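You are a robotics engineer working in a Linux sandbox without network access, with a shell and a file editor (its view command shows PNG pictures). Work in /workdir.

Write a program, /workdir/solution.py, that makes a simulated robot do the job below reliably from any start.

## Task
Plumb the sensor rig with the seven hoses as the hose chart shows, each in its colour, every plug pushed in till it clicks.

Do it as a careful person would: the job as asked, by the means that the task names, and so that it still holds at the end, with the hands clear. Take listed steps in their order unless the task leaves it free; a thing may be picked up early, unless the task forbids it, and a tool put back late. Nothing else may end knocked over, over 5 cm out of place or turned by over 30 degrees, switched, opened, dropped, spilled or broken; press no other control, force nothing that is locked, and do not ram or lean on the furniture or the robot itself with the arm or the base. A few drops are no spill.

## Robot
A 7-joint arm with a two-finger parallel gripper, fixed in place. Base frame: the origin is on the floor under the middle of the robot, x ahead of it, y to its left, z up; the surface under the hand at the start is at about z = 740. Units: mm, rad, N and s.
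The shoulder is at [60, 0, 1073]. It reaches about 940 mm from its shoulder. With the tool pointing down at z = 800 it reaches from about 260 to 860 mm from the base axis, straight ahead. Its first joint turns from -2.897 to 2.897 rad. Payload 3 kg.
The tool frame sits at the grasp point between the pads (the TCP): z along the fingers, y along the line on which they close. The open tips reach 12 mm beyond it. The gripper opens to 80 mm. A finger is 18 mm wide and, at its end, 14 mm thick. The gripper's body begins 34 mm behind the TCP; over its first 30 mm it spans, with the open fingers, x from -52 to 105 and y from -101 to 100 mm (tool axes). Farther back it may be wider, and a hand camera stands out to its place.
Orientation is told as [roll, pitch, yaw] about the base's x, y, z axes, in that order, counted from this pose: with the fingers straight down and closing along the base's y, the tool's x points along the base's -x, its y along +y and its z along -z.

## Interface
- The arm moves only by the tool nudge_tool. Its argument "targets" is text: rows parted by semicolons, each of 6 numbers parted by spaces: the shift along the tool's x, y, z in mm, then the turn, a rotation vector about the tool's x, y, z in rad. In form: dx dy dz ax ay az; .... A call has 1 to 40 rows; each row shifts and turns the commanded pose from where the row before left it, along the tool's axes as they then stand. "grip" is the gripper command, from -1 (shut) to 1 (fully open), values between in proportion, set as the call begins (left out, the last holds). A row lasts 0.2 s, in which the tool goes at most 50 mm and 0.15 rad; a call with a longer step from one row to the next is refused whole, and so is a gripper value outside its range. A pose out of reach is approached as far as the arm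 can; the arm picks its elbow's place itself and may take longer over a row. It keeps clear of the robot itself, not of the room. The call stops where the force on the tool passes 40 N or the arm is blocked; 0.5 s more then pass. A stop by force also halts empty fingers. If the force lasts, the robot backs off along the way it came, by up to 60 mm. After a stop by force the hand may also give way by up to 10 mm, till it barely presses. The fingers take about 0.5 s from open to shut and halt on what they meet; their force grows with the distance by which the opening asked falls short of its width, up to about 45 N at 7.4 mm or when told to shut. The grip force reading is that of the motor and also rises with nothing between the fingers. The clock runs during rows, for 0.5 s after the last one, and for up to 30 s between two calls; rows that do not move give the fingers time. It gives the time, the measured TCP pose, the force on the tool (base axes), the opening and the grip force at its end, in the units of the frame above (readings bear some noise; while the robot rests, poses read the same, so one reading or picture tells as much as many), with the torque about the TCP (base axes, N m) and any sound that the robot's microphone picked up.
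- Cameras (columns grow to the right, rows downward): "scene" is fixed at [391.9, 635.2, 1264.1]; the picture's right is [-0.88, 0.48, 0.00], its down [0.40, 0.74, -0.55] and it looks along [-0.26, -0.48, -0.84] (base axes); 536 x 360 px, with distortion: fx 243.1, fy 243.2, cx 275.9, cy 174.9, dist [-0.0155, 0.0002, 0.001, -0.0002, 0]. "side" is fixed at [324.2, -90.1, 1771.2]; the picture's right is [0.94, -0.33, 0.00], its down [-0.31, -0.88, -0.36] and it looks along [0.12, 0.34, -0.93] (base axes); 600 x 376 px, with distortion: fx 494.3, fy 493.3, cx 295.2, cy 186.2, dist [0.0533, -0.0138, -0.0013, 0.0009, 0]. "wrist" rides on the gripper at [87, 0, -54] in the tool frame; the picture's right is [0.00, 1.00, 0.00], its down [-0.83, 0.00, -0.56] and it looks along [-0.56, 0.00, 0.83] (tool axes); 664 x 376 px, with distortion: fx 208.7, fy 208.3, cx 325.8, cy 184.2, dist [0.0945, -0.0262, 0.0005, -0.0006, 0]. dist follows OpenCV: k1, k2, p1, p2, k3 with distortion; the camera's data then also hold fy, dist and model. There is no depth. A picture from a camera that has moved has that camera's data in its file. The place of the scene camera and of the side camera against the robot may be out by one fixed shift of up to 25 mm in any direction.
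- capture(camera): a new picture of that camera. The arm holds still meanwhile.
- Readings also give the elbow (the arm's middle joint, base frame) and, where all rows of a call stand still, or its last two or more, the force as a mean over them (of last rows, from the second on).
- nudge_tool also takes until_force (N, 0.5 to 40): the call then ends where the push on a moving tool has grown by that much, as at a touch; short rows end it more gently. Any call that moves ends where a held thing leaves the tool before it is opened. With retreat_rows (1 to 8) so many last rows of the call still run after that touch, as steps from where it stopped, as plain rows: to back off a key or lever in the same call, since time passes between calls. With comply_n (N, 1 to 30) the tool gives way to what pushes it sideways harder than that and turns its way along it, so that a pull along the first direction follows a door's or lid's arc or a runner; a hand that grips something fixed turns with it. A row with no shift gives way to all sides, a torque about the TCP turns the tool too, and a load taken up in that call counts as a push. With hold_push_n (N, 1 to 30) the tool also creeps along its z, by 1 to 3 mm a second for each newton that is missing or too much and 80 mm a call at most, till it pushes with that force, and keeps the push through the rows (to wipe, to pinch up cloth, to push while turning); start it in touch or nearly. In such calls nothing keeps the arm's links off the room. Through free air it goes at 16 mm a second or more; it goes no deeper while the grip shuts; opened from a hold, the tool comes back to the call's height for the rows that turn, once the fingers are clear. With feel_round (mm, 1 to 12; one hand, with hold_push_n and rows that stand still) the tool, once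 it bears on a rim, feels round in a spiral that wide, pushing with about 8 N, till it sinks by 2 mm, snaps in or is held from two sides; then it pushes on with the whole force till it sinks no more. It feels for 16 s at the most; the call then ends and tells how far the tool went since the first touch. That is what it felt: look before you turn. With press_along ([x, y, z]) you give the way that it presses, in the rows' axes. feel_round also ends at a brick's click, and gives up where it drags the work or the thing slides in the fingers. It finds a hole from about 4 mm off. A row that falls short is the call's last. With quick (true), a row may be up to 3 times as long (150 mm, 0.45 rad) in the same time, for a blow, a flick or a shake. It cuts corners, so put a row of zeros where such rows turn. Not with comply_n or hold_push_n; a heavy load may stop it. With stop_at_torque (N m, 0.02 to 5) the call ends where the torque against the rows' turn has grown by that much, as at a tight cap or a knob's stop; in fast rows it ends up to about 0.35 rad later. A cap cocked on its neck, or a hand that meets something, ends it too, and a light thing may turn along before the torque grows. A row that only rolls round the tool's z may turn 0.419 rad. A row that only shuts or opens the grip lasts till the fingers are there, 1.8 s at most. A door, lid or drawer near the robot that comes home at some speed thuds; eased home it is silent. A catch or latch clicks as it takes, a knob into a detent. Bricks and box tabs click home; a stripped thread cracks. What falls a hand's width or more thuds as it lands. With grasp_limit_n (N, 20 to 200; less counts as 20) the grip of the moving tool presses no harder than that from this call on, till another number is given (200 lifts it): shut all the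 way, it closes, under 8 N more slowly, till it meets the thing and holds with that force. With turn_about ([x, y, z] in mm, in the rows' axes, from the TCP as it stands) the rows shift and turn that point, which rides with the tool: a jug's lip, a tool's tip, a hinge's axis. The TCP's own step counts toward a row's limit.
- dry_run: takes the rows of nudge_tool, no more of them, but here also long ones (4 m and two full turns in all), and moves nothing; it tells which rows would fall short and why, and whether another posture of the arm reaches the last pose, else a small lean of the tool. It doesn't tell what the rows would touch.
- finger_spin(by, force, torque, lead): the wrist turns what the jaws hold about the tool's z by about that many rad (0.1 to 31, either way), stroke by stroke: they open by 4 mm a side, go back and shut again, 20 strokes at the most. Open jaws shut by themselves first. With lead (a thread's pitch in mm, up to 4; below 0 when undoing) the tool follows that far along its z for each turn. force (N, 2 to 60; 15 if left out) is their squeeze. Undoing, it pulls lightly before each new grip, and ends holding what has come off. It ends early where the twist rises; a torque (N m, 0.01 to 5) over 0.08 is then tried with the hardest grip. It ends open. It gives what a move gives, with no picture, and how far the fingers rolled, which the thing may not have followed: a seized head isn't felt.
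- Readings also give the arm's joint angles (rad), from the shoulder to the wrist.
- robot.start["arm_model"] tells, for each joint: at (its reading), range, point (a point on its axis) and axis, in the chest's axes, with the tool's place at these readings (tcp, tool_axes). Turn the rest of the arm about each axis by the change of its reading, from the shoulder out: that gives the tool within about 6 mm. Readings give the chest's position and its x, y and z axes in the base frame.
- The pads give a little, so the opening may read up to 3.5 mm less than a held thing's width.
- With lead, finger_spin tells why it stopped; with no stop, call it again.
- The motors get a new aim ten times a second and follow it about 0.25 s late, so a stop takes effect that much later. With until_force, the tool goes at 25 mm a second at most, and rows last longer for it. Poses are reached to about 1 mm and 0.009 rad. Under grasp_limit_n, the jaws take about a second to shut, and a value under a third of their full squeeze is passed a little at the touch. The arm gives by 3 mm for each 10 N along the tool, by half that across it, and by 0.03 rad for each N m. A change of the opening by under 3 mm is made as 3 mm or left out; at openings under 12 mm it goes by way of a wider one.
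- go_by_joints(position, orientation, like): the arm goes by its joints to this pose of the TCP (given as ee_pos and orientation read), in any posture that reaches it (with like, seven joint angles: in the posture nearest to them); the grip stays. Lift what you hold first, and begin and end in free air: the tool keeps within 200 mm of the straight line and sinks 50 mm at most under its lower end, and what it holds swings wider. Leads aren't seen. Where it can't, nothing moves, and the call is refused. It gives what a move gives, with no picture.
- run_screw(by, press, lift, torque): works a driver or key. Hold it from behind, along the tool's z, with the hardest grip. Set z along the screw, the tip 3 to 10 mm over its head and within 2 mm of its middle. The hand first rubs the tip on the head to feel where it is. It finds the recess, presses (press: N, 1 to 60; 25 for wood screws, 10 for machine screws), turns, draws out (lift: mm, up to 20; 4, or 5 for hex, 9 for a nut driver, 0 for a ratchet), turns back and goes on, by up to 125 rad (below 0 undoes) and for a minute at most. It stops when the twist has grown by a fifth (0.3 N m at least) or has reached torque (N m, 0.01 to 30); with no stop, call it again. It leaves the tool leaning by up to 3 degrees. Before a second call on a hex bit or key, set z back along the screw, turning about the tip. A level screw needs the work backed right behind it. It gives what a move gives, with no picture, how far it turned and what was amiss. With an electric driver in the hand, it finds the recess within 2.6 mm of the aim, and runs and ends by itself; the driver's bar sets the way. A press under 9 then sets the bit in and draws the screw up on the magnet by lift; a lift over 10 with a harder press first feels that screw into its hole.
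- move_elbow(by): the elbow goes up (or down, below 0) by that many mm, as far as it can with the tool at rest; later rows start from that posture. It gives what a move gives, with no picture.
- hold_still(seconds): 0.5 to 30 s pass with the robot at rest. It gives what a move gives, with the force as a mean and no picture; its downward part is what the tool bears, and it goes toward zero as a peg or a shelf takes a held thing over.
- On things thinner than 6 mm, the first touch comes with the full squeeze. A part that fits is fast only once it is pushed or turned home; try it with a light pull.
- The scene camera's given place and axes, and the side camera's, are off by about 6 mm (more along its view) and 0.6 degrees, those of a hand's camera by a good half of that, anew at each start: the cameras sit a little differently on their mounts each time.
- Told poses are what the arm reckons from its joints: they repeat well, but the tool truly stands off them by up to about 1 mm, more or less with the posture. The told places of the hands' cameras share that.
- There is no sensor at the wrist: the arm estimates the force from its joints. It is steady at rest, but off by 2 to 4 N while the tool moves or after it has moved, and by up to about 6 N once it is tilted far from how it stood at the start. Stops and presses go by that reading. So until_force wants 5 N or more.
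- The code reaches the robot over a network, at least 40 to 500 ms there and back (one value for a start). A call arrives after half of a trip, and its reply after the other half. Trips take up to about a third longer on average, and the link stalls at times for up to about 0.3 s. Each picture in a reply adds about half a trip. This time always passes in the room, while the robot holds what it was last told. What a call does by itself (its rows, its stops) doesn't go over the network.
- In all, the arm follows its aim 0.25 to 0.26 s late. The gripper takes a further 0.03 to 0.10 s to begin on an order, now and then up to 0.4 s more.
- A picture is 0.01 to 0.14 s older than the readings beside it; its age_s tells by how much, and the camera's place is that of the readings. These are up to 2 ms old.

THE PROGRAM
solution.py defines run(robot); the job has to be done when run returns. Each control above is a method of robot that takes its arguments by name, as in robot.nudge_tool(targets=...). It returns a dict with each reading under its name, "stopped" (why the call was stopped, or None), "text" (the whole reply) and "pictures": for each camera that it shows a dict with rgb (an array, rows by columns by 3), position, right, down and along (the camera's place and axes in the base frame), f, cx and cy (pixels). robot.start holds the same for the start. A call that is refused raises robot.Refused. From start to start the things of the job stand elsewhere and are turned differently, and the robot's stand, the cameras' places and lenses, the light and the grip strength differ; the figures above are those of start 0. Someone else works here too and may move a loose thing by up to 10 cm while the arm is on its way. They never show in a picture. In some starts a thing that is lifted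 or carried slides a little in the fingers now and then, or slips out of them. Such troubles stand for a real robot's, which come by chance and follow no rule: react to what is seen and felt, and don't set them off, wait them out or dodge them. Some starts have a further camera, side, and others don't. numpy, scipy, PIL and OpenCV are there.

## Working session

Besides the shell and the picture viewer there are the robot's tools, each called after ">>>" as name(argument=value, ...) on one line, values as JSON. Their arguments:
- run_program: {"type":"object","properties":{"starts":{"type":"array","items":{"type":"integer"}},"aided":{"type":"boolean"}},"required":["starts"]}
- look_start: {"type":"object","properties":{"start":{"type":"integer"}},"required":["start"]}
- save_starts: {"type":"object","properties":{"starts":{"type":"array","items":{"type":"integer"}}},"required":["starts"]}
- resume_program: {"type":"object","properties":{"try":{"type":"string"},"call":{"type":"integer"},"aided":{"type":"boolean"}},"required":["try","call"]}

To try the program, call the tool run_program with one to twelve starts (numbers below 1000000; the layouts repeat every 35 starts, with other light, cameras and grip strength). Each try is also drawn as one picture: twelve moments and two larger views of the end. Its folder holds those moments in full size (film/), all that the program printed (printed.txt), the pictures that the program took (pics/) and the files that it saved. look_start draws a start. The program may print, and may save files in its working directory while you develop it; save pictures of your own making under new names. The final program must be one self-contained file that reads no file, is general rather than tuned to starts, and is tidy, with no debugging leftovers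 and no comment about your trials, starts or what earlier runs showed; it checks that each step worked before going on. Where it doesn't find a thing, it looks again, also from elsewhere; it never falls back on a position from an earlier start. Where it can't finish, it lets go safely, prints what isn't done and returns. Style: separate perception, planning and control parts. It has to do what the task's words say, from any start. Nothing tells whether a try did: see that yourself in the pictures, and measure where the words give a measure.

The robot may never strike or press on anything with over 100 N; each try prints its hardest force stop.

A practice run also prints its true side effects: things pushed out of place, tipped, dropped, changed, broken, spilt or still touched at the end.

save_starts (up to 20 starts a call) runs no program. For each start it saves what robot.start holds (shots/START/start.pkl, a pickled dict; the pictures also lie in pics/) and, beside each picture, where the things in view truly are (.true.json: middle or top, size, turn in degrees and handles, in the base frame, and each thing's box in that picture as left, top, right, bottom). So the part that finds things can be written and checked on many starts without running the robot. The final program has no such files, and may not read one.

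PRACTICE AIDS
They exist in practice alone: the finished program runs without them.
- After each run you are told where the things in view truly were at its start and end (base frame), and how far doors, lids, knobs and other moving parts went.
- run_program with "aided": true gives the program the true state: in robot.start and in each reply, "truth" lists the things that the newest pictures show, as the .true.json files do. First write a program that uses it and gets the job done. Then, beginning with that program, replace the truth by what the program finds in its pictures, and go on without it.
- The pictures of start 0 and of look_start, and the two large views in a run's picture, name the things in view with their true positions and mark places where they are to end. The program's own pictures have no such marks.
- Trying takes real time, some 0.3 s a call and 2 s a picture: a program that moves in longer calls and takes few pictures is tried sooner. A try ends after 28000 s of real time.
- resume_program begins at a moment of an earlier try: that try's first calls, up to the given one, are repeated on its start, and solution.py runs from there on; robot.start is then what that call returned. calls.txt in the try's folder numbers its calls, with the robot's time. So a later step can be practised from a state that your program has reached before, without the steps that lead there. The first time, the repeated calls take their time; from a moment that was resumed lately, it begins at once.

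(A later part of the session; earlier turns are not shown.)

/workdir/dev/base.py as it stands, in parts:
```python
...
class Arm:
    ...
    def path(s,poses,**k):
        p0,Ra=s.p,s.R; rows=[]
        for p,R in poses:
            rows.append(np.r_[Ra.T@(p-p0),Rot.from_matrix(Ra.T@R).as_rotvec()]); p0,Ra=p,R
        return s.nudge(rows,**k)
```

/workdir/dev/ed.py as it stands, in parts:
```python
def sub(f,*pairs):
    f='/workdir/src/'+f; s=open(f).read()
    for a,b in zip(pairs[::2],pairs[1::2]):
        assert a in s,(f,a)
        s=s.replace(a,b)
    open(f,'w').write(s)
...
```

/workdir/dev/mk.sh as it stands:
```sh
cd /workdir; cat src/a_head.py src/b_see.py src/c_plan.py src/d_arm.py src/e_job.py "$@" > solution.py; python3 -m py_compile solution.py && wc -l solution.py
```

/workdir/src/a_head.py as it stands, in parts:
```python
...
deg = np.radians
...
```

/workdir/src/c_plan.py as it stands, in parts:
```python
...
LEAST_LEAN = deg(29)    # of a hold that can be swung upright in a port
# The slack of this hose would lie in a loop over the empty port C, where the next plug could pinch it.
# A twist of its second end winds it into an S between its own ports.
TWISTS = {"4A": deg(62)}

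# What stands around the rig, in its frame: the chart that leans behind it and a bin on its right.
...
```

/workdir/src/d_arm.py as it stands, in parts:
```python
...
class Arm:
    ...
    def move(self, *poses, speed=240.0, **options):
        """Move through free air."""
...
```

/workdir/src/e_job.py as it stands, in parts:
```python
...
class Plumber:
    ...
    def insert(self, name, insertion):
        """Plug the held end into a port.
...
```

```bash
cd /workdir && sed -n 1,330p src/e_job.py
```

```text
RIG_MIDDLE = (20, -65, 55)
ROUND_LOOKS = ((100, -30, 270), (180, -10, 230), (265, 10, 260), (265, -35, 230))   # heading, tilt, distance
CLOSE_LOOKS = ((-20, -40), (70, 40))
WIDE_LOOKS = ((-70, -40), (40, 50), (150, -40))
HOLE_SEARCH = ((0, 0), (0, 1.8), (0, -1.8), (-2, 0), (2, 0), (0, 3.6), (0, -3.6))
OVER_TURN = 0.6         # the pads spring back by about so much after they have been made to slip
# Steps of a push as (force in N, rocking in degrees): in the hold that turned the plug, and in a firm one.
FIRST_PUSH = ((24, 0), (24, 1), (25, 1), (25, 2), (25, 0))
FIRM_PUSH = ((26, 0), (30, 0), (32, 0), (30, 1), (30, 1), (30, 2.5), (30, 2), (30, 3.5), (30, 2.5), (32, 0))
GIVE = 0.45             # of the arm along the tool, in mm for each N
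SETBACKS = 20


class Plumber:
    """Carries out the job, one plug at a time."""

    def __init__(self, robot):
        self.arm = Arm(robot)
        self.eye = Eye(self.arm)
        self.rig = None
        self.mats = None
        self.seated = set()
        self.lying = {colour: [] for colour, _ in CHART}
        self.tried = []
        self.expected = {}
        self.hose = ""
        self.holding = None
        self.taken = None
        self.laid = None
        self.set_downs = []
        self.stuck = set()
        self.setbacks = 0

    @property
    def anchor(self):
        """The place of the port that already holds one end of the hose in work."""
        return next((self.rig.port(name) for name in self.hose if name in self.seated), None)

    # ---- finding things ----

    def look_round(self, rig, turn):
        """Views of the rig from three of its sides."""
        middle = rig.to_base(RIG_MIDDLE)
        return [self.eye.look_from(*[viewing(middle, rig.yaw + deg(heading + turn + offset), deg(tilt), distance)
                                     for offset in (0, 20, -20, 45, -45)])
                for heading, tilt, distance in ROUND_LOOKS]

    def calibrate(self, views, guesses):
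        """Measure the rig's pose and the camera's mounting together; tells whether enough ports agreed."""
        rig, error, agreeing = max((fit_rig(views, guess, np.zeros(6), free_camera=True) for guess in guesses),
                                   key=lambda fit: fit[2])
        if agreeing >= 20:
            self.rig, self.eye.error = rig, error
        for view in views:
            view.correct(self.eye.error)
        return agreeing >= 20

    def locate_rig(self):
        """Find the rig roughly, then measure it from all round; gives the views."""
        guesses = rig_guesses([View(picture) for picture in self.arm.robot.start["pictures"].values()])
        self.arm.grip(OPENING)
        for turn in (0, 30, -30, 15, -15, 45, -45, 0):
            if guesses:
                views = self.look_round(guesses[0], turn / 2)
            else:
                bench = 560 * level(deg(turn)) + UP * BENCH_Z
                views = [self.eye.look_from(viewing(bench, deg(turn + 180), deg(-20), 420))]
            guesses = rig_guesses(views)
            if len(views) > 1 and guesses and self.calibrate(views, guesses):
                self.eye.gains = colour_gains(views, self.rig)
                return views
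        raise Trouble("the rig was not made out")

    def survey(self):
        """Find the rig, and the hoses on both of its sides; the far-flung views also sharpen the calibration."""
        round_rig = self.locate_rig()
        left, right = self.rig.to_base([(0, 200, MAT), (0, -320, MAT)])
        over_left, over_right = (self.eye.look_over(centre, WIDE_LOOKS) for centre in (left, right))
        self.calibrate(round_rig + over_left + over_right, [self.rig])
        self.spot(over_left, ("red", "yellow", "blue", "green"), left, 230)
        self.spot(over_right, ("white",), right, 230)
        self.mats = Mats(self.rig, self.loose())

    def spot(self, views, colours, centre, reach, on_rig=False):
        """Renew what is known about the loose plugs around a point."""
        standing = [Plug(self.rig.port(name) + UP * BARREL_HALF, -UP) for name in self.seated]
        for colour in colours:
            found = [plug for plug in loose_plugs(views, colour, self.rig, centre, reach, on_rig)
                     if apart(plug, standing, 13)]
            elsewhere = [plug for plug in self.lying[colour]
                         if np.abs(plug.centre - centre)[:2].max() > reach and apart(plug, found, 12)]
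            self.lying[colour] = found + elsewhere

    def forget(self, colour, plugs):
        self.lying[colour] = [plug for plug in self.lying[colour] if plug not in plugs]

    def loose(self, but=()):
        return [plug for plugs in self.lying.values() for plug in plugs if plug not in but]

    def obstacles(self, but=()):
        return Obstacles(self.rig, self.seated, self.loose(but), self.mats)

    def hose_ends(self, colour, plug):
        """The known plugs of the hose that a plug belongs to."""
        return [other for other in self.lying[colour]
                if colour != "white" or np.linalg.norm(other.centre - plug.centre) < 45]

    def ways_in(self, hold):
        obstacles = self.obstacles()
        return {name: insertions(self.rig.port(name), hold, obstacles) for name in self.hose}

    def cost_of_starting(self, colour, plug, ways_in):
        """How hard it is to take a new hose by this plug and to lay out its other end."""
        grasps = plan_grasps(plug, self.obstacles(but=[plug]))
        ends = self.hose_ends(colour, plug)
        laying, _, _ = plan_lay_out(self.rig, ways_in, plug, curl_of(plug, ends), self.mats,
                                    self.obstacles(ends), self.loose(ends))
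        failures = sum(np.linalg.norm(plug.centre - place) < 15 for place in self.tried)
        return (grasps[0][0] if grasps else 500) + laying + 150 * failures + 0.03 * np.linalg.norm(plug.centre[:2])

    def choose_plug(self, colour):
        """The known plug to take next: the free end of the hose in work, or one of a new hose."""
        plugs, anchor = self.lying[colour], self.anchor
        expected = self.expected.get(self.hose, anchor)
        supplied = [plug for plug in plugs if has_twin(plug, plugs, self.rig)]
        if expected is None:
            ways_in = self.ways_in(lying_hold(deg(45)))
            return min(supplied or plugs, key=lambda plug: self.cost_of_starting(colour, plug, ways_in), default=None)
        if colour == "white" and anchor is not None:
            plugs = [plug for plug in plugs if not has_twin(plug, plugs, self.rig) and facing_rig(plug, self.rig) < 0.7]
        if anchor is not None:
            plugs = [plug for plug in plugs if np.linalg.norm(plug.centre - anchor) < 340]
        return min(plugs, default=None, key=lambda plug: np.linalg.norm(plug.centre - expected)
                   + 150 * sum(np.linalg.norm(plug.centre - place) < 15 for place in self.tried))

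    def find_plug(self, colour):
        """Look for the next plug where it should be, then farther round; gives it with the views of it."""
        first = self.expected.get(self.hose)
        if first is None and self.lying[colour]:
            first = getattr(self.choose_plug(colour), "centre", None)
        places = [(first, 130, 0.0, False)] if first is not None else []
        sides = (230, -340) if first is not None and self.rig.to_rig(first)[1] > -60 else (-340, 230)
        places += [(self.rig.to_base((10, y, MAT)), 200, deg(turn), y == -60)
                   for turn in (0, 70) for y in (sides[0], -60, sides[1])]
        for centre, reach, turn, on_rig in places:
            views = self.eye.look_over(centre, WIDE_LOOKS if reach > 150 else CLOSE_LOOKS, turn)
            self.spot(views, [colour], centre, reach, on_rig)
            plug = self.choose_plug(colour)
            if plug and np.abs(plug.centre - centre)[:2].max() < reach + 20:
                return plug, views
        raise Trouble("no loose %s plug was found" % colour)

    def empty_ports(self):
        return [name for name in PORTS if name not in self.seated]

    def track_rig(self, views, least_shift):
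        """Follow the rig if the views show that it has been shifted; tells whether it was."""
        empty = self.empty_ports()
        rig, _, agreeing = fit_rig(views, self.rig, self.eye.error, False, empty)
        needed = min(3, len(empty))
        if agreeing < needed and len(empty) > 3:
            for guess in rig_guesses(views[:1]):
                guess.origin[2] = self.rig.origin[2]
                rig, _, agreeing = fit_rig(views, guess, self.eye.error, False, empty)
                agreeing -= 2
        shift = np.linalg.norm([rig.port(name) - self.rig.port(name) for name in PORTS], axis=1).max()
        if agreeing < needed or shift < least_shift:
            return False
        self.rig = rig
        return True

    def inspect(self):
        """Look over the rig: a port whose hole shows holds no plug. After a pop, look till one is found."""
        for turn in deg([0, 70, -70]):
            views = self.eye.look_over(self.rig.to_base(RIG_MIDDLE), WIDE_LOOKS, turn)
            self.track_rig(views, 3)
            emptied = {name for name in self.seated
                       if any(match_port(view, self.rig.port(name), 4.0)[0] > 0.89 for view in views)}
            self.seated -= emptied
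            if emptied or not self.arm.popped:
                break
        self.arm.popped = False

    # ---- handling a plug ----

    def plan_grasp(self, plug, obstacles):
        for _, pose, hold in plan_grasps(plug, obstacles)[:12]:
            if self.arm.reaches(*self.arm.over(pose), pose):
                return pose, hold
        raise Trouble("the plug cannot be reached")

    def approach(self, colour, known, views):
        """Come to hover over a plug, measuring it from its side and from above; gives (plug, grasp, hold)."""
        arm, obstacles, plug = self.arm, self.obstacles(but=[known]), known
        as_supplied = has_twin(plug, self.lying[colour], self.rig)
        for _ in range(3):
            pose, hold = self.plan_grasp(plug, obstacles)
            aside = next((look for look in side_looks(pose, obstacles) if arm.reaches(*arm.over(look), look)),
                         pose.shifted(UP * 110))
            arm.move(*arm.over(aside), aside, grip=OPENING / 40 - 1, grasp_limit_n=200)
            arm.raise_elbow()
            beside = self.eye.look()
            arm.move(pose.at_height(aside.position[2]), pose.shifted(UP * 38 - 6 * level(pose.heading)), speed=100)
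            above = self.eye.look()
            seen = measure_plug([beside, above], views, colour, plug, self.rig, as_supplied)
            if outline_match([above], colour, seen, 1.2) < 0.35 or hose_behind([beside, above], colour, seen) < 0.25:
                self.forget(colour, [known])
                raise Trouble("the plug is no longer where it was")
            turned = abs(wrap(heading_of(seen.axis) - heading_of(plug.axis)))
            if np.linalg.norm(seen.centre - plug.centre) < 10 and turned < deg(16):
                return (seen, *grasp(seen, hold.lean, wrap(pose.heading - heading_of(plug.axis))))
            plug = seen
        raise Trouble("the plug was not made out")

    def sweep_clear(self, plug):
        """With one finger standing on a mat, brush the plug away from the mat's edge; gives the shift."""
        arm, left = self.arm, level(self.arm.pose.heading + np.pi / 2)
        away = 26 * max(left, -left, key=lambda way: self.mats.outside(plug.centre + 20 * way))
        arm.shift(UP * 2)
        arm.feel(arm.pose.shifted(away), speed=25)
        return away

    def lower_fingers(self, plug, pose):
        """Lower the open fingers round a plug, taking their height from the ground beside it."""
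        arm, gap = self.arm, ground_gap(plug, pose)
        grounded = pose.position[2] - gap
        if arm.feel(pose.shifted(UP * 30), pose.shifted(UP * 12), speed=25, force=10):
            raise Trouble("something lies over the plug")
        for turn in range(3):
            if turn == 2 and plug.centre[2] < self.rig.origin[2] + BARREL_RADIUS + MAT / 2:
                pose = pose.shifted(self.sweep_clear(plug))
            if not arm.feel(pose.at_height(grounded - 5), speed=9):
                arm.move(pose, speed=25)
                return
            if arm.pose.position[2] < grounded + 4:
                break
        arm.shift(UP * np.clip(pose.position[2] + 3 - arm.pose.position[2], 1, max(1, gap)))

    def pick(self, colour, known, views):
        """Take a lying plug by its barrel; gives the plug as it lay."""
        arm = self.arm
        self.tried.append(known.centre)
        plug, pose, hold = self.approach(colour, known, views)
        self.forget(colour, [known])
        self.expected[self.hose] = plug.centre
        self.lower_fingers(plug, pose)
        for tries_left in (2, 1, 0):
            arm.grip(0)
            if not 10 < arm.width < 13.5:
                arm.grip(OPENING)
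                raise Trouble("the grasp missed the barrel")
            score, seen = fit_held([self.eye.look()], hold)
            slide = (seen.centre - hold.centre) @ hold.axis if score > 0.15 else 0.0
            if not tries_left or not 2 < abs(slide) < 12:
                break
            arm.grip(OPENING)
            arm.shift(*[slide * unit(plug.axis * [1, 1, 0]) / 2] * 2)
        self.tried.pop()
        self.holding = hold
        return plug

    def tow(self, *poses):
        """Move a hose slowly, so that a snag shows before it pulls on the rig."""
        arm = self.arm
        for way in (poses, poses[-1:]):
            if max(-arm.force[2], np.linalg.norm(arm.force[:2])) > 12:
                break
            if not arm.feel(*way, speed=25, force=10):
                return
        raise Trouble("the hose is snagged")

    def check_hold(self):
        if self.arm.width < 9:
            raise Trouble("the plug has slipped out")

    def lay_out(self, insertion, far_plug, lay_clear):
        """Lift the hose till it hangs, and lay its far plug down on the way to the port."""
        arm, end = self.arm, insertion.at_post.at_height(TRAVEL_Z - 15)
        inward = -far_plug.axis
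        above = landing(far_plug)
        if near_wrist_stop(above) or abs(unwound(end) - unwound(above)) > np.pi:
            above = replace(above, heading=end.heading)
        lifted = arm.pose.at_height(HANGING_Z)
        self.tow(lifted if lay_clear else lifted.at_height(CROSSING_Z))
        self.check_hold()
        sides = [self.rig.to_rig(pose.position)[1] for pose in (lifted, above)]
        crossing = [replace(pose, position=self.rig.to_base((-30, side, 0))).at_height(CROSSING_Z)
                    for pose, side in zip((lifted, above), np.clip(sides, -280, 180))]
        arm.move(*(crossing if sides[0] * sides[1] < 0 else []), above.shifted(UP * 20), speed=170)
        self.expected[self.hose] = far_plug.centre
        arm.raise_elbow()
        arm.shift(rest=4)
        self.check_hold()
        landed = above.shifted(UP * -55 + 15 * inward)
        toppled = replace(above.shifted(UP * -125 + 100 * inward), tilt=0.0)
        arm.move(above, landed, toppled, end, speed=100)

    def carry(self, goal, anchor):
        """Swing the free plug round the plugged end of its hose, which trails behind the hand, to above a goal."""
        arm, here, end = self.arm, self.arm.pose, over_the_hoses(goal, self.holding, anchor)
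        outset, target = ((pose.position - anchor) * [1, 1, 0] for pose in (here, end))
        turn = unwound(end) - arm.wound_heading
        swing = turn + wrap(heading_of(target) - heading_of(outset) - turn)
        first, last = (min(140, np.linalg.norm(way)) for way in (outset, target))
        stages = ((0.0, first, 10), (0.25, 80, 70), (0.5, 60, 90), (0.75, 70, 90), (1.0, last, 80))
        way = [Pose(anchor + radius * level(heading_of(outset) + part * swing), here.heading + part * turn,
                    here.tilt + part * (end.tilt - here.tilt)).at_height(TRAVEL_Z + rise)
               for part, radius, rise in stages]
        self.tow(here.shifted(UP * 30 - 10 * unit(outset)), way[0])
        self.check_hold()
        arm.move(*way[1:], end, speed=160)

    def set_down(self):
        """Lay the held plug on a handy spot and let go."""
        arm, hold, anchor = self.arm, self.holding, self.anchor
        place = plan_set_down(self.taken, anchor, self.mats, self.obstacles(), self.loose(), self.set_downs)
        self.set_downs.append(place)
        pose = Pose.placing(hold.centre, place.centre, heading_of(place.axis), -np.clip(hold.lean, deg(-15), deg(40)))
        if anchor is None:
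            self.tow(arm.pose.at_height(max(TRAVEL_Z + 60, arm.pose.position[2])))
            self.tow(pose.at_height(arm.pose.position[2]))
        else:
            self.carry(pose, anchor)
        arm.raise_elbow()
        arm.move(pose.shifted(UP * 40), speed=100)
        if not arm.feel(pose.shifted(UP * 8), speed=20):
            arm.feel(pose.shifted(UP * -MAT), speed=8)
        arm.grip(OPENING)
```

```bash
cd /workdir && sed -n 330,643p src/e_job.py
```

```text
        arm.grip(OPENING)
        self.holding, self.expected[self.hose] = None, place.centre
        arm.withdraw()

    # ---- plugging in ----

    def plan_insertion(self, name, hold, cost_to_hose):
        """The best way into a port, counting what its last pose does to the rest of the hose."""
        options = insertions(self.rig.port(name), hold, self.obstacles())
        for _, insertion in sorted(options, key=lambda option: option[0] + cost_to_hose(option[1].home))[:25]:
            if self.arm.reaches(*self.arm.over(insertion.at_post), insertion.home):
                return insertion
        raise Trouble("port %s cannot be reached" % name)

    def replan_insertion(self, name, earlier, other_side):
        """A way into a port that turns the hand little from an earlier way, or just enough to differ from it."""
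        def cost(home):
            turn = abs(np.degrees(unwound(home) - unwound(earlier.home)))
            return 0.2 * turn + 30 * (other_side and turn < 35)

        return self.plan_insertion(name, self.holding, cost)

    def sight(self, name, facing):
        """Come down over a port, looking at it and at the held plug; gives the port's place."""
        arm, port, views = self.arm, self.rig.port(name), []
        for height in (45, 19):
            arm.move(Pose.placing(self.holding.ball, port + UP * height, *facing), speed=80)
            self.check_hold()
            views.append(self.eye.look())
        score, hold = fit_held(views, self.holding)
        if score > 0.15:
            self.holding = hold
        if not self.holding.sound:
            raise Trouble("the plug has slid in the fingers")
        sightings = [match_port(view, port, 8.0) for view in reversed(views)]
        return next((seen for score, seen in sightings if score > 0.7), port)

    def turn_upright(self, port, facing):
        """Press the slanted tip against the port's post till the plug hangs straight down."""
        arm, ahead = self.arm, level(facing[0])
        insertion = Insertion.into(port, self.holding, *facing)
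        arm.move(insertion.at_post.shifted(UP * 14), speed=40)
        for back in (0, 5, 10):
            low = insertion.at_post.shifted(-back * ahead)
            if not arm.feel(low, speed=10) or arm.pose.position[2] < low.position[2] + 2:
                break
            arm.move(low.at_height(arm.pose.position[2] + 5).shifted(-5 * ahead), speed=20)
        else:
            raise Trouble("there is no room beside the port")
        goal = insertion.turned.position + OVER_TURN * ahead
        arm.shift(*[(goal + 1.2 * ahead - arm.aim) / 10] * 10, until_force=20)
        for _ in range(2):
            short = (goal - arm.pose.position) @ ahead
            if 0.4 < short < 4:
                arm.shift(short * ahead)
        past = (arm.pose.position - insertion.turned.position) @ ahead
        upright = self.holding.upright(facing[1])
        self.holding = upright.turned_to(upright.ball - arm.axes.T @ ahead * past)
        arm.shift(-2 * ahead, UP * 5, UP * 5)

    def touch(self, point, facing, above, below):
        """Lower the plug's tip onto a point; gives how far it sank below it, None if it met nothing."""
        arm, pose = self.arm, Pose.placing(self.holding.ball, point + UP * BALL, *facing)
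        start = pose.shifted(UP * above)
        arm.move(arm.pose.at_height(max(start.position[2], arm.pose.position[2] + 2)), start, speed=25)
        arm.move(start)
        unloaded = arm.force[2]
        if arm.feel(pose.shifted(UP * -below), speed=5, force=6) or arm.force[2] > unloaded + 4:
            return pose.position[2] - arm.pose.position[2]
        return None

    def find_hole(self, port, facing):
        """Feel the top of the port's rim, then dab round its middle till the tip sinks into the hole."""
        ahead, left = level(facing[0]), level(facing[0] + np.pi / 2)
        rim = self.touch(port - 5.5 * ahead, facing, 5, 6)
        for forward, sideways in HOLE_SEARCH if rim is not None else ():
            depth = self.touch(port + forward * ahead + sideways * left - rim * UP, facing, 2.5, 6)
            if depth is None:
                break
            if depth > 0.9:
                return
        raise Trouble("the port's hole was not found")

    def lag(self, target, ahead):
        """How far the hand is short of where the plug would point at a target if it were upright."""
        return (target - self.arm.pose.position - self.arm.axes @ self.holding.ball) @ ahead

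    def stand_over(self, port, ahead):
        """With the tip in the hole and a light grip, shift the hand so that the plug turns upright between the pads."""
        arm, lag = self.arm, self.lag(port, ahead)
        way = np.sign(lag) * ahead
        arm.shift(rest=1, grip=-1, grasp_limit_n=20)
        arm.shift(*[(abs(lag) + 1) * way / 10] * 10, until_force=22)
        arm.shift(np.clip(self.lag(port, way), 0, 2.5) * way)
        arm.shift(-0.8 * way, rest=1, grip=-1, grasp_limit_n=200)

    def push(self, port, facing, steps, keep_lean):
        """Push the plug down till it clicks, rocking it a little and easing forces from the side; then let up."""
        arm, across = self.arm, np.array([level(facing[0]), level(facing[0] + np.pi / 2)])
        lowest = Pose.placing(self.holding.centre, port + UP * (BARREL_HALF - 6), *facing).position[2]
        leaning, eased = np.zeros(3), np.zeros(2)
        arm.shift(*[UP * -1.4] * 4)
        for turn, (force, angle) in enumerate(steps):
            if arm.clicked or arm.pose.position[2] < lowest:
                break
            errors = 0.2 * across @ arm.force
            if keep_lean:
                errors[0] = 0.7 * self.lag(port + OVER_TURN * across[0], across[0])
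            ease = (eased + (errors - errors.clip(-0.25, 0.25)).clip(-0.7, 0.7)).clip(-3.5, 3.5) - eased
            down = np.clip(0.35 * (force - arm.force[2]), 0, 3.5)
            wanted = deg(angle) * level(facing[0] + turn * np.pi / 2)
            if not arm.rock(wanted - leaning, port, ease @ across - UP * down):
                break
            leaning, eased = wanted, eased + ease
        arm.rock(-leaning, port, UP * GIVE * max(0.0, arm.force[2] - 2))

    def regrip(self, port, facing):
        """Let the plug stand in its port and take it again, well inside the pads."""
        arm, left = self.arm, level(facing[0] + np.pi / 2)
        arm.grip(18)
        aside = np.clip((arm.pose.position - port) @ left, -3, 3) * left
        self.holding = firm_hold(facing[1])
        arm.move(Pose.placing(self.holding.centre, port + aside + UP * (BARREL_HALF + 2), *facing), speed=15)
        arm.grip(0)
        self.check_hold()

    def draw_out(self, port):
        """Work the held plug out of its port; if the rig comes up with it instead, set that back and tell so."""
        arm, start = self.arm, self.arm.pose
        for turn in range(10):
            arm.rock(deg(3 if turn % 4 in (0, 3) else -3) * level(start.heading), port, UP * 3)
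            if turn % 2 and arm.pose.position[2] > start.position[2] + 11:
                break
        if arm.force[2] > -7:
            return True
        arm.shift(*[(start.position - arm.aim) / 12] * 12)
        return False

    def push_home(self, name, port, facing):
        """Push the plug in till it clicks, with a fresh hold each time that it sticks."""
        arm, ahead = self.arm, level(facing[0])
        self.holding = self.holding.upright(facing[1])
        arm.clicked = False
        if abs(self.lag(port, ahead)) > 2.5:
            self.stand_over(port, ahead)
        self.push(port, facing, FIRST_PUSH, keep_lean=True)
        for tries_left in (3, 2, 1, 0):
            if arm.clicked:
                return
            self.regrip(port, facing)
            if tries_left == 1 and self.draw_out(port):
                raise Trouble("the plug did not click home")
            self.push(port, facing, FIRM_PUSH, keep_lean=False)
        if not arm.clicked:
            self.stuck.add(name)

    def seat(self, name, facing):
        """Bring the held plug from high over a port home into it."""
        try:
            port = self.sight(name, facing)
            self.turn_upright(port, facing)
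            self.find_hole(port, facing)
            self.push_home(name, port, facing)
        except Trouble:
            self.arm.shift(*[UP * 3] * 6, until_force=12)
            raise

    def insert(self, name, insertion):
        """Plug the held end into a port.

        Rising for a second go sheds any hose that was in the way; a third go comes from another side.
        """
        arm = self.arm
        for goes_left in (2, 1, 0):
            self.check_hold()
            arm.raise_elbow()
            if self.track_rig([self.eye.look()], 6) or not goes_left:
                insertion = self.replan_insertion(name, insertion, other_side=not goes_left)
                arm.move(over_the_hoses(insertion.at_post, self.holding, self.anchor), speed=60)
            try:
                self.seat(name, (insertion.home.heading, insertion.home.tilt))
                break
            except Trouble:
                if not goes_left or not self.holding.sound or arm.width < 9:
                    raise
                self.tow(over_the_hoses(arm.pose, self.holding, self.anchor))
        self.seated.add(name)
        self.holding = None
        arm.grip(22)
        arm.withdraw()

    def unplug(self, name):
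        """Take hold of a seated plug and pull it out."""
        arm, port = self.arm, self.rig.port(name)
        trailing = heading_of(self.expected.get(self.hose, port) - port)
        self.seated.discard(name)
        try:
            pose = self.plan_insertion(name, firm_hold(deg(20)), lambda home: off_line(home, trailing)).firm
        finally:
            self.seated.add(name)
        arm.move(*arm.over(pose), grip=OPENING / 40 - 1, grasp_limit_n=200)
        arm.raise_elbow()
        if arm.feel(pose, speed=25, force=9):
            raise Trouble("the plug in port %s cannot be reached" % name)
        arm.grip(0)
        self.check_hold()
        self.holding, self.taken, arm.clicked = firm_hold(pose.tilt), Plug(port, level(pose.heading)), False
        if not self.draw_out(port):
            self.push(port, (pose.heading, pose.tilt), FIRM_PUSH, keep_lean=False)
            self.holding = None
            raise Trouble("the plug in port %s did not come out" % name)
        self.check_hold()
        arm.popped = False
        self.seated.discard(name)
        self.stuck.discard(name)

    # ---- the job ----

    def plug_first_end(self, curl, shunned=()):
        """With a free hose in hand, lay out its far end away from shunned places and plug in the held one."""
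        _, name, self.laid = plan_lay_out(self.rig, self.ways_in(self.holding), self.taken, curl, self.mats,
                                          self.obstacles(), self.loose() + list(shunned))
        landed = unwound(landing(self.laid))
        insertion = self.plan_insertion(name, self.holding, lambda home: dragging(unwound(home) - landed, curl))
        self.lay_out(insertion, self.laid, lay_clear=curl != 0)
        self.insert(name, insertion)

    def plug_next(self, colour):
        """Plug in one more end of the hose in work."""
        anchor = self.anchor
        self.arm.unfold()
        plug = self.taken = self.pick(colour, *self.find_plug(colour))
        if anchor is None:
            ends = self.hose_ends(colour, plug)
            self.forget(colour, ends)
        if self.holding.lean < LEAST_LEAN or abs(plug.axis[2]) > np.sin(deg(35)):
            self.set_down()
        elif anchor is None:
            self.plug_first_end(curl_of(plug, ends))
        else:
            name = next(name for name in self.hose if name not in self.seated)
            trailing = heading_of(anchor - self.rig.port(name)) + TWISTS.get(self.hose, 0.0)
            insertion = self.plan_insertion(name, self.holding, lambda home: off_line(home, trailing))
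            self.carry(insertion.at_post, anchor)
            self.insert(name, insertion)

    def start_over(self, colour):
        """The free end of the hose in work cannot be had: unplug the hose and lay it out anew."""
        if colour != "white":
            self.lying[colour] = []
        self.unplug(next(name for name in self.hose if name in self.seated))
        self.tried = []
        self.plug_first_end(0, [self.laid] if self.laid else [])

    def let_go(self):
        """Lay down whatever is held, and raise the hand."""
        arm = self.arm
        try:
            if self.holding and arm.width > 5:
                self.set_down()
        except Trouble as trouble:
            print("putting down:", trouble)
            over_rig = self.rig.floor(ring(arm.pose.position, 60)).max() > self.rig.origin[2]
            lowest = TRAVEL_Z - 40 if over_rig else self.rig.origin[2] + 45
            arm.feel(arm.pose.at_height(min(arm.pose.position[2], lowest)), speed=25)
        self.holding = None
        arm.grip(OPENING)
        arm.withdraw()

    def plumb(self, colour, ports):
        """Plug in both ends of a hose, with a few tries to spare."""
        self.hose, self.tried, self.laid, self.set_downs = ports, [], None, []
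        doubtful, misses = False, 0
        for _ in range(10):
            try:
                if doubtful:
                    self.arm.unfold()
                if doubtful or self.arm.popped:
                    self.inspect()
                if self.seated.issuperset(ports) or self.setbacks > SETBACKS:
                    return
                if misses >= 3 and self.anchor is not None:
                    misses = 0
                    self.start_over(colour)
                else:
                    self.plug_next(colour)
                doubtful, misses = False, 0
            except Trouble as trouble:
                print("%s hose %s-%s: %s" % (colour, *ports, trouble))
                doubtful, misses = True, misses + (self.holding is None)
                self.setbacks += 1
                self.let_go()

    def work(self):
        self.survey()
        for _ in range(3):
            for colour, ports in CHART:
                self.plumb(colour, ports)
            self.inspect()
            if self.seated.issuperset(PORTS) or self.setbacks > SETBACKS:
                break
        self.arm.unfold()


def run(robot):
    plumber = Plumber(robot)
    try:
        plumber.work()
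    except (Trouble, robot.Refused) as trouble:
        print("giving up:", trouble)
        plumber.arm.grip(OPENING)
    for colour, ports in CHART:
        if not (plumber.seated - plumber.stuck).issuperset(ports):
            print("not done: the %s hose from %s to %s" % (colour, *ports))
```

```bash
cd /workdir && cat src/d_arm.py; cat src/x_gap.py
```

```text
# ======================================================================================
# Control
# ======================================================================================

# Ways to shed a hose from the hand: ahead and left in mm, tilt and turn in degrees.
ESCAPES = ((-40, 0, 15, 0), (-40, 0, 15, 0), (0, 50, 0, -30), (0, -100, 0, 60), (60, 50, -30, -30),
           (50, 0, -30, 0), (-30, 50, 30, 45), (-30, -100, 30, -90), (0, 50, -30, 45), (0, 0, 0, 0))


class Trouble(Exception):
    """A step that did not work out."""


class Arm:
    """The robot's controls in terms of poses."""

    def __init__(self, robot):
        self.robot = robot
        self.reading = robot.start
        self.aim = self.pose.position
        self.clicked = False
        self.popped = False

    def note(self, reply):
        """Keep a reply's readings and sounds."""
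        if "ee_pos" in reply and "orientation" in reply:
            self.reading = reply
        self.clicked |= "snap" in str(reply.get("heard"))
        self.popped |= "pop" in str(reply.get("heard"))
        return reply

    @property
    def axes(self):
        return Rotation.from_euler("xyz", self.reading["orientation"]).as_matrix() @ np.diag([-1.0, 1.0, -1.0])

    @property
    def pose(self):
        axes = self.axes
        return Pose(np.array(self.reading["ee_pos"], float),
                    np.arctan2(axes[0, 1], -axes[1, 1]), np.arctan2(-axes[2, 0], -axes[2, 2]))

    @property
    def force(self):
        return np.array(self.reading.get("mean force") or self.reading["force"], float)

    @property
    def width(self):
        return self.reading["grip_width"]

    @property
    def wound_heading(self):
        """The hand's heading, counted on as the wrist has turned."""
        return unwound(self.pose, self.reading["joint angles"][6])

    def _rows(self, poses, step, turn):
        """Rows that lead through the poses in steps of at most `step` and `turn`."""
        rows, position, axes = [], self.aim, self.axes
        start = np.r_[position, self.wound_heading, self.pose.tilt]
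        for pose in poses:
            turning = wrap(pose.heading - start[3])
            if abs(turning) > deg(10) or near_wrist_stop(pose) == 0:
                turning = unwound(pose) - start[3]
            change = np.r_[pose.position - start[:3], turning, pose.tilt - start[4]]
            count = int(max(1, np.ceil(np.linalg.norm(change[:3]) / step), np.ceil(np.linalg.norm(change[3:]) / turn)))
            for stage in start + np.outer(np.arange(1, count + 1) / count, change):
                way = stage[:3] - position
                twist = Rotation.from_matrix(axes.T @ leaned_into_reach(stage[:3], tool_axes(*stage[3:]))).as_rotvec()
                parts = int(np.linalg.norm(twist) / (1.05 * turn)) + 1
                for _ in range(parts):
                    rows.append(np.r_[axes.T @ way, twist] / parts)
                    axes = axes @ Rotation.from_rotvec(twist / parts).as_matrix()
                position = stage[:3]
            start = start + change
        return rows

    @staticmethod
    def _text(rows):
        return "; ".join(" ".join("%.5f" % value for value in row) for row in rows)

    def _send(self, rows, end, **options):
        """Run rows that end at the position `end`; tells whether all of them ran."""
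        for first in range(0, len(rows), 40):
            if self.note(self.robot.nudge_tool(targets=self._text(rows[first:first + 40]), **options))["stopped"]:
                self.aim = self.pose.position
                return False
        self.aim = end
        return True

    def reaches(self, *poses):
        if stretch(poses[-1].position, poses[-1].axes) > FULL_STRETCH + 5:
            return False
        return "every row is in reach" in self.robot.dry_run(targets=self._text(self._rows(poses, 250, 0.7)[:40]))

    def feel(self, *poses, speed=20.0, force=7.0, **options):
        """Move slowly through poses; tells whether something was touched on the way."""
        return not self._send(self._rows(poses, speed * 0.2, 0.05), poses[-1].position, until_force=force, **options)

    def move(self, *poses, speed=240.0, **options):
        """Move through free air."""
        ran = self._send(self._rows(poses, speed * 0.2, 0.14), poses[-1].position, **options)
        miss = self.pose.position - self.aim
        self.aim = self.aim + miss * (1.0 if np.linalg.norm(miss) > 3 else 0.4)
        wanted = leaned_into_reach(poses[-1].position, poses[-1].axes)
        if not ran or np.linalg.norm(miss) > 12 or (self.axes * wanted).sum() < 2.98:
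            raise Trouble(self.reading["stopped"] or "a pose was out of reach")

    def shift(self, *shifts, rest=0, **options):
        """Shift the commanded pose by one vector a row, then stand still for `rest` rows."""
        rows = [np.r_[self.axes.T @ shift, 0, 0, 0] for shift in shifts] + [np.zeros(6)] * rest
        return self._send(rows, self.aim + np.sum(shifts, axis=0), **options)

    def rock(self, turn, point, shift):
        """Turn the hand about a point of the room while shifting it; tells whether nothing stopped it."""
        row = np.r_[self.axes.T @ shift, self.axes.T @ turn] / 3
        return self._send([row] * 3, self.aim + shift + np.cross(turn, self.aim - point),
                          turn_about=self.pose.to_tool(point).tolist())

    def grip(self, opening, **options):
        self.shift(rest=1, grip=opening / 40 - 1, **options)

    def unfold(self):
        """Bring the arm by its joints back into an easy posture, high over the bench."""
        self.shift(*[UP * np.clip(HANGING_Z - 40 - self.pose.position[2], 0, 160) / 4] * 4)
        bearing = heading_of(self.pose.position)
        posture = [bearing, -0.25, 0.0, 2.4, 0.0, 1.0, -0.8]
        for radius, height in ((450, HANGING_Z), (520, HANGING_Z + 60), (400, HANGING_Z - 40)):
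            try:
                self.note(self.robot.go_by_joints(position=(radius * level(bearing) + UP * height).tolist(),
                                                  orientation=[0.0, 0.0, float(wrap(bearing + 0.8))], like=posture))
                break
            except self.robot.Refused:
                continue
        self.aim = self.pose.position

    @property
    def skew(self):
        """How far the shoulder has turned away from the hand."""
        wrist = self.pose.position - WRIST * self.axes[:, 2]
        return abs(wrap(self.reading["joint angles"][0] - heading_of(wrist - SHOULDER)))

    def raise_elbow(self):
        """The elbow wanders off to a side as the hand turns, which brings joints to their stops."""
        if self.skew > 0.35:
            self.note(self.robot.move_elbow(by=250))

    def withdraw(self):
        """Rise from among the hoses, backing out from under any that has caught on the hand."""
        for ahead, left, tilt, turn in ESCAPES:
            here = self.pose
            if here.position[2] > FREE_Z - 10 or not self.feel(here.at_height(FREE_Z), speed=25, force=9):
                return
            here = self.pose.shifted(UP * -10)
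            aside = Pose(here.position + ahead * level(here.heading) + left * level(here.heading + np.pi / 2),
                         here.heading + deg(turn), np.clip(here.tilt + deg(tilt), -0.8, 0.9))
            self.feel(here, aside, speed=25)
        raise Trouble("the hand is caught in the hoses")

    def over(self, pose):
        """The way to a pose above the hoses: straight up from here if need be, then across."""
        here = self.pose
        rise = [here.at_height(TRAVEL_Z)] if here.position[2] < TRAVEL_Z - 10 else []
        return rise + [pose.at_height(max(TRAVEL_Z, pose.position[2]))]


class Eye:
    """The hand's camera."""

    def __init__(self, arm):
        self.arm = arm
        self.error = np.zeros(6)
        self.gains = np.ones(3)

    def look(self):
        picture = self.arm.note(self.arm.robot.capture(camera="wrist"))["pictures"]["wrist"]
        return View(picture, self.error, self.gains, self.arm.pose, finger_corners(self.arm.width) + [PALM_EDGE])

    def look_from(self, *choices):
        """A view from the first of some poses that is in reach."""
        for pose in choices:
            way = self.arm.over(pose)
            if self.arm.reaches(*way):
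                self.arm.move(*way)
                return self.look()
        raise Trouble("no place to look from is in reach")

    def look_over(self, point, offsets, turn=0.0):
        """Views of a point from the robot's side, the hand offset (outward, sideways) for each."""
        outward = heading_of(point)
        return [self.look_from(*[
            viewing(point + (out - back) * level(outward) + side * level(outward + np.pi / 2),
                    outward + np.pi + turn + deg(twist), deg(-12), 280)
            for twist in (0, 45, -45) for back in (0, 60, 120, 200, 280)]) for out, side in offsets]

_fhole=Plumber.find_hole
def _fh2(s,port,facing):
    _fhole(s,port,facing); name=min(PORTS,key=lambda n:np.linalg.norm(s.rig.port(n)-port))
    if name in 'C2BD': s.eye.look(); L('   gap',name,'pic',_S['k'])
Plumber.find_hole=_fh2
```

```bash
cd /workdir && cp -r src src_045 && python3 - <<'EOF'
import sys
sys.path.insert(0,'dev')
from ed import *
sub('e_job.py','''        arm.move(above, landed, toppled, end, speed=100)
''','''        arm.move(above, landed, toppled, speed=100)
        arm.move(end, speed=35)
''')
sub('c_plan.py','''# The slack of this hose would lie in a loop over the empty port C, where the next plug could pinch it.
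# A twist of its second end winds it into an S between its own ports.
TWISTS = {"4A": deg(62)}
''','''# Turns of the hand at the second end of a hose, so that no plug comes down on another hose and pinches it:
# the slack of 4-A is wound into an S clear of port C, and port 2 is entered from the side away from H-V.
TWISTS = {"4A": deg(62), "2C": deg(-50)}
''')
EOF
diff -r src src_045; sh dev/mk.sh src/x_log.py src/x_gap.py; cat src/x_log.py | head -150
```

```text
diff -r src/c_plan.py src_045/c_plan.py
17,19c17,19
< # Turns of the hand at the second end of a hose, so that no plug comes down on another hose and pinches it:
< # the slack of 4-A is wound into an S clear of port C, and port 2 is entered from the side away from H-V.
< TWISTS = {"4A": deg(62), "2C": deg(-50)}
---
> # The slack of this hose would lie in a loop over the empty port C, where the next plug could pinch it.
> # A twist of its second end winds it into an S between its own ports.
> TWISTS = {"4A": deg(62)}
diff -r src/e_job.py src_045/e_job.py
298,299c298
<         arm.move(above, landed, toppled, speed=100)
<         arm.move(end, speed=35)
---
>         arm.move(above, landed, toppled, end, speed=100)
1914 solution.py


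# ---- development log ----
import functools, traceback, pickle, time as _t
_LOG=open('log.txt','w'); _S={'cap':3000}
np.set_printoptions(precision=1,suppress=True,linewidth=220)
def L(*a):
    _LOG.write('%6.1f '%_S['p'].arm.reading['time_s']+' '.join(str(x) for x in a)+'\n'); _LOG.flush()
def _f(x):
    p=_S['p']; r=p.rig
    if isinstance(x,Plug): return 'Plug(%s h%.0f r%.0f)'%(r.to_rig(x.centre).round().astype(int),np.degrees(wrap(heading_of(x.axis)-r.yaw))%360,np.degrees(np.arcsin(x.axis[2])))
    if isinstance(x,Pose): return 'Pose(%s h%.0f t%.0f)'%(r.to_rig(x.position).round().astype(int),np.degrees(x.heading-r.yaw)%360,np.degrees(x.tilt))
    if isinstance(x,Insertion): return 'Ins(%s)'%_f(x.at_post)
    if isinstance(x,Hold): return 'Hold(%s %.0f)'%(x.centre,np.degrees(x.lean))
    if isinstance(x,(list,tuple)): return '['+' '.join(_f(y) for y in x)+']'
    if isinstance(x,(View,Plumber,Obstacles,Mats,Rig,Arm,Eye)): return '.'
    if isinstance(x,float): return '%.2f'%x
    return str(x)
def _q():
    a=_S['p'].arm; return 'q %s skew %.2f'%(np.array(a.reading['joint angles']),a.skew)
def _truth(point):
    T=[t for t in _S['p'].arm.reading.get('truth') or [] if 'plug' in t['name']]
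    return min(T,key=lambda t:np.linalg.norm(t['centre']-point),default=None)
def _save(tag,a):
    p=_S['p']; enc=lambda x:(type(x).__name__,{k:enc(v) for k,v in vars(x).items()}) if isinstance(x,(Plug,Pose,Hold,Rig,Mats,Insertion)) else [enc(y) for y in x] if isinstance(x,list) else {k:enc(v) for k,v in x.items()} if isinstance(x,dict) else x
    st={k:enc(v) for k,v in vars(p).items() if k not in('arm','eye')}
    pickle.dump({'st':st,'error':p.eye.error,'gains':p.eye.gains,'aim':p.arm.aim,'args':enc(list(a))},open('state_%04d_%s.pkl'%(_S['n'],tag),'wb'))
def _wrap(owner,name,args=False,save=False):
    fn=owner[name] if isinstance(owner,dict) else getattr(owner,name)
    @functools.wraps(fn)
    def w(*a,**k):
        if save: _save(name,a[1:]); L('>>',name,_f(a[1:]),'call',_S['n'],_q())
        try: r=fn(*a,**k)
        except Trouble as e: L(name,'TROUBLE',e,_f(_S['p'].arm.pose)); raise
        if not save: L(name,_f(a) if args else '','->',_f(r))
        return r
    if isinstance(owner,dict): owner[name]=w
    else: setattr(owner,name,w)
for n in ('loose_plugs','plan_set_down'): _wrap(globals(),n)
for n in ('seat','pick','set_down','unplug','sweep_clear'): _wrap(Plumber,n)
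for n in ('insert','plug_next','lay_out','carry'): _wrap(Plumber,n,True,True)
_uf=Arm.unfold
def _unf(s):
    x=_q(); _uf(s); L('unfold',x,'>',_q(),s.reading['stopped'] or '')
Arm.unfold=_unf
_in=Plumber.inspect
def _insp(s):
    b=set(s.seated); _in(s); L('inspect lost',b-s.seated,'pic',_S['k'])
Plumber.inspect=_insp
_fl=Arm.feel
def _feel(s,*a,**k):
    r=_fl(s,*a,**k)
    if r and k.get('force',0)>=9: L('   caught',_f(s.pose),'F',s.force)
    return r
Arm.feel=_feel
_fh=fit_held
def fit_held(views,hold):
    r=_fh(views,hold); d=r[1].centre-hold.centre; _S['view']=views[-1]
    _S['held']='slide %.1f y %.1f score %.2f'%(d@hold.axis,d[1],r[0])
    if len(views)==1: L('held',_S['held'],'pic',_S['k'],_hand())
    if not r[1].sound: L('unsound',_S['held'],'pic',_S['k'])
    return r
def _hand():
    pose=_S['p'].arm.pose; t=_truth(pose.position)
    if not t or np.linalg.norm(t['centre']-pose.position)>40: return ''
    return 'hand %s lean %.0f'%(pose.to_tool(np.array(t['centre'])),t['tilt']*0+-np.degrees(pose.tilt)+abs(90-t['tilt']))
_mp=measure_plug
def measure_plug(close,distant,colour,guess,rig,sup):
    r=_mp(close,distant,colour,guess,rig,sup); t=_truth(r.centre); x=''
    if t and np.linalg.norm(t['centre']-r.centre)<20: x='true d %s rise %d'%(rig.axes.T@(t['centre']-r.centre),abs(90-t['tilt']))
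    else: t=None
    L('measure',_f(r),x,'side %.2f'%outline_match(close[:1],colour,r,1.2),'pic',_S['k'])
    pickle.dump((_S['k'],len(distant),colour,guess.centre,guess.axis,rig.origin,rig.yaw,_S['p'].eye.error,_S['p'].eye.gains,t),open('measure_%03d.pkl'%_S['k'],'wb'))
    return r
_sight=Plumber.sight
def _sg(s,name,facing):
    r=_sight(s,name,facing); P=s.rig.port(name); sc,seen=match_port(_S['view'],P,6.); _S['P']=P; _S['B']=tool_axes(facing[0],0)*[1,-1,-1]; _S['t']=[]
    L('sight',_S['held'],'port %.2f'%sc,(seen-P)@_S['B'],'pic',_S['k']); return r
Plumber.sight=_sg
def _state():
    p=_S['p']; pose=p.arm.pose; t=_truth(pose.position); B=_S['B']; x='ball %s'%((pose.to_base(p.holding.ball)-_S['P'])@B) if p.holding else ''
    if t and np.linalg.norm(t['centre']-pose.position)<40: x+=' true %s hand %s tilt %s'%((t['centre']-_S['P'])@B,pose.to_tool(np.array(t['centre'])),t['tilt'])
    return x+' F %s'%(p.arm.force@B)
_touch=Plumber.touch
def _tc(s,*a):
    r=_touch(s,*a); _S['t'].append('-' if r is None else '%.1f'%r); return r
Plumber.touch=_tc
def _after(name):
    fn=getattr(Plumber,name)
    def w(s,*a,**k):
        _S['quiet']=[]
        try: r=fn(s,*a,**k)
        except Trouble: L('  ',name,'failed',' '.join(_S['t']),_state()); _S['t']=[]; raise
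        finally: q=_S['quiet']; _S['quiet']=None
        L('  ',name,_f(s.arm.clicked if name=='push' else r),' '.join(_S['t']),_f(s.holding) if name=='turn_upright' else '',_state(),' '.join(q) if name=='push' else ''); _S['t']=[]; return r
    setattr(Plumber,name,w)
for n in ('turn_upright','find_hole','stand_over','push','regrip','draw_out'): _after(n)
_fp=Plumber.find_plug
def _find(s,colour):
    try: return _fp(s,colour)
    except Trouble: _where(s,colour); raise
def _where(s,colour): L('truth',[(s.rig.to_rig(np.array(t['centre'])).round().astype(int).tolist(),t['tilt']) for t in s.arm.reading.get('truth') or [] if 'plug' in t['name'] and colour in t['name']],'pic',_S['k'])
Plumber.find_plug=_find
_sc=Plumber.spot
def _scan(s,views,colours,*a):
    r=_sc(s,views,colours,*a)
    if s.anchor is not None and not s.choose_plug(colours[0]): _where(s,colours[0])
    return r
Plumber.spot=_scan
_cr=Plumber.track_rig
def _check(s,*a):
    o=s.rig; r=_cr(s,*a)
    if s.rig is not o: L('rig moved',s.rig.origin-o.origin,'%.2f'%np.degrees(s.rig.yaw-o.yaw))
    return r
Plumber.track_rig=_check
class _Cap(BaseException): pass
class _R:
    def __init__(s,r): s.r=r; s.start=r.start; s.Refused=r.Refused; _S.setdefault('n',0)
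    def __getattr__(s,n):
        fn=getattr(s.r,n)
        def w(**k):
            r=fn(**k); _S['n']+=1; p=_S['p']
            if n=='dry_run' and 'every row is in reach' not in r: L('   dry no',r['text'][:200].replace('\n',' '))
            if n=='move_elbow': x=_q(); p.arm.note(r); L('   elbow',x,'>',_q(),r['stopped'] or '')
            if n=='capture': _S['k']=_S.get('k',0)+1; L('   pic',_S['k'])
            if n=='nudge_tool':
                p.arm.reading=r
                if r['time_s']>_S['cap']: raise _Cap
                if _S.get('quiet') is not None: _S['quiet'].append('%.0f@%.0f'%(r['force'][2],r['ee_pos'][2]-_S['P'][2]))
                elif (r['stopped'] and 'as much as was asked' not in r['stopped']) or r.get('heard') or np.linalg.norm(r['force'])>12: L('     #%d'%_S['n'],_f(p.arm.pose) if p.rig else '','F',r['force'],r['grip_width'],r.get('heard',''),(r['stopped'] or '')[:110])
            return r
        return w
_init=Plumber.__init__
def _i(s,robot): _init(s,robot); _S['p']=s
Plumber.__init__=_i
_run=run
def run(robot):
    try: _run(_R(robot))
    except (Exception,_Cap): L(traceback.format_exc()); print(traceback.format_exc()[-100:])
    print('seated',''.join(sorted(_S['p'].seated)))
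```

```bash
cd /workdir && python3 -c "
import random
random.seed(49)
print([35*random.randrange(2000,28000)+l for l in (34,1,13,0,3,4,5,6,8,10,11,14)])
print([35*random.randrange(2000,28000)+l for l in (16,17,18,19,20,22,24,25,26,28,29,30)])
print([35*random.randrange(2000,28000)+l for l in (32,33,2,7,9,12,15,21,23,27,31,34)])
"
```

```text
[146719, 464906, 543948, 196735, 441003, 932579, 705780, 656361, 126953, 849705, 121391, 939729]
[914041, 386452, 247013, 591624, 911525, 122067, 793054, 696315, 648366, 321363, 761069, 397980]
[727577, 495738, 528817, 104937, 355259, 903152, 228250, 179781, 555403, 906037, 501301, 444534]
```

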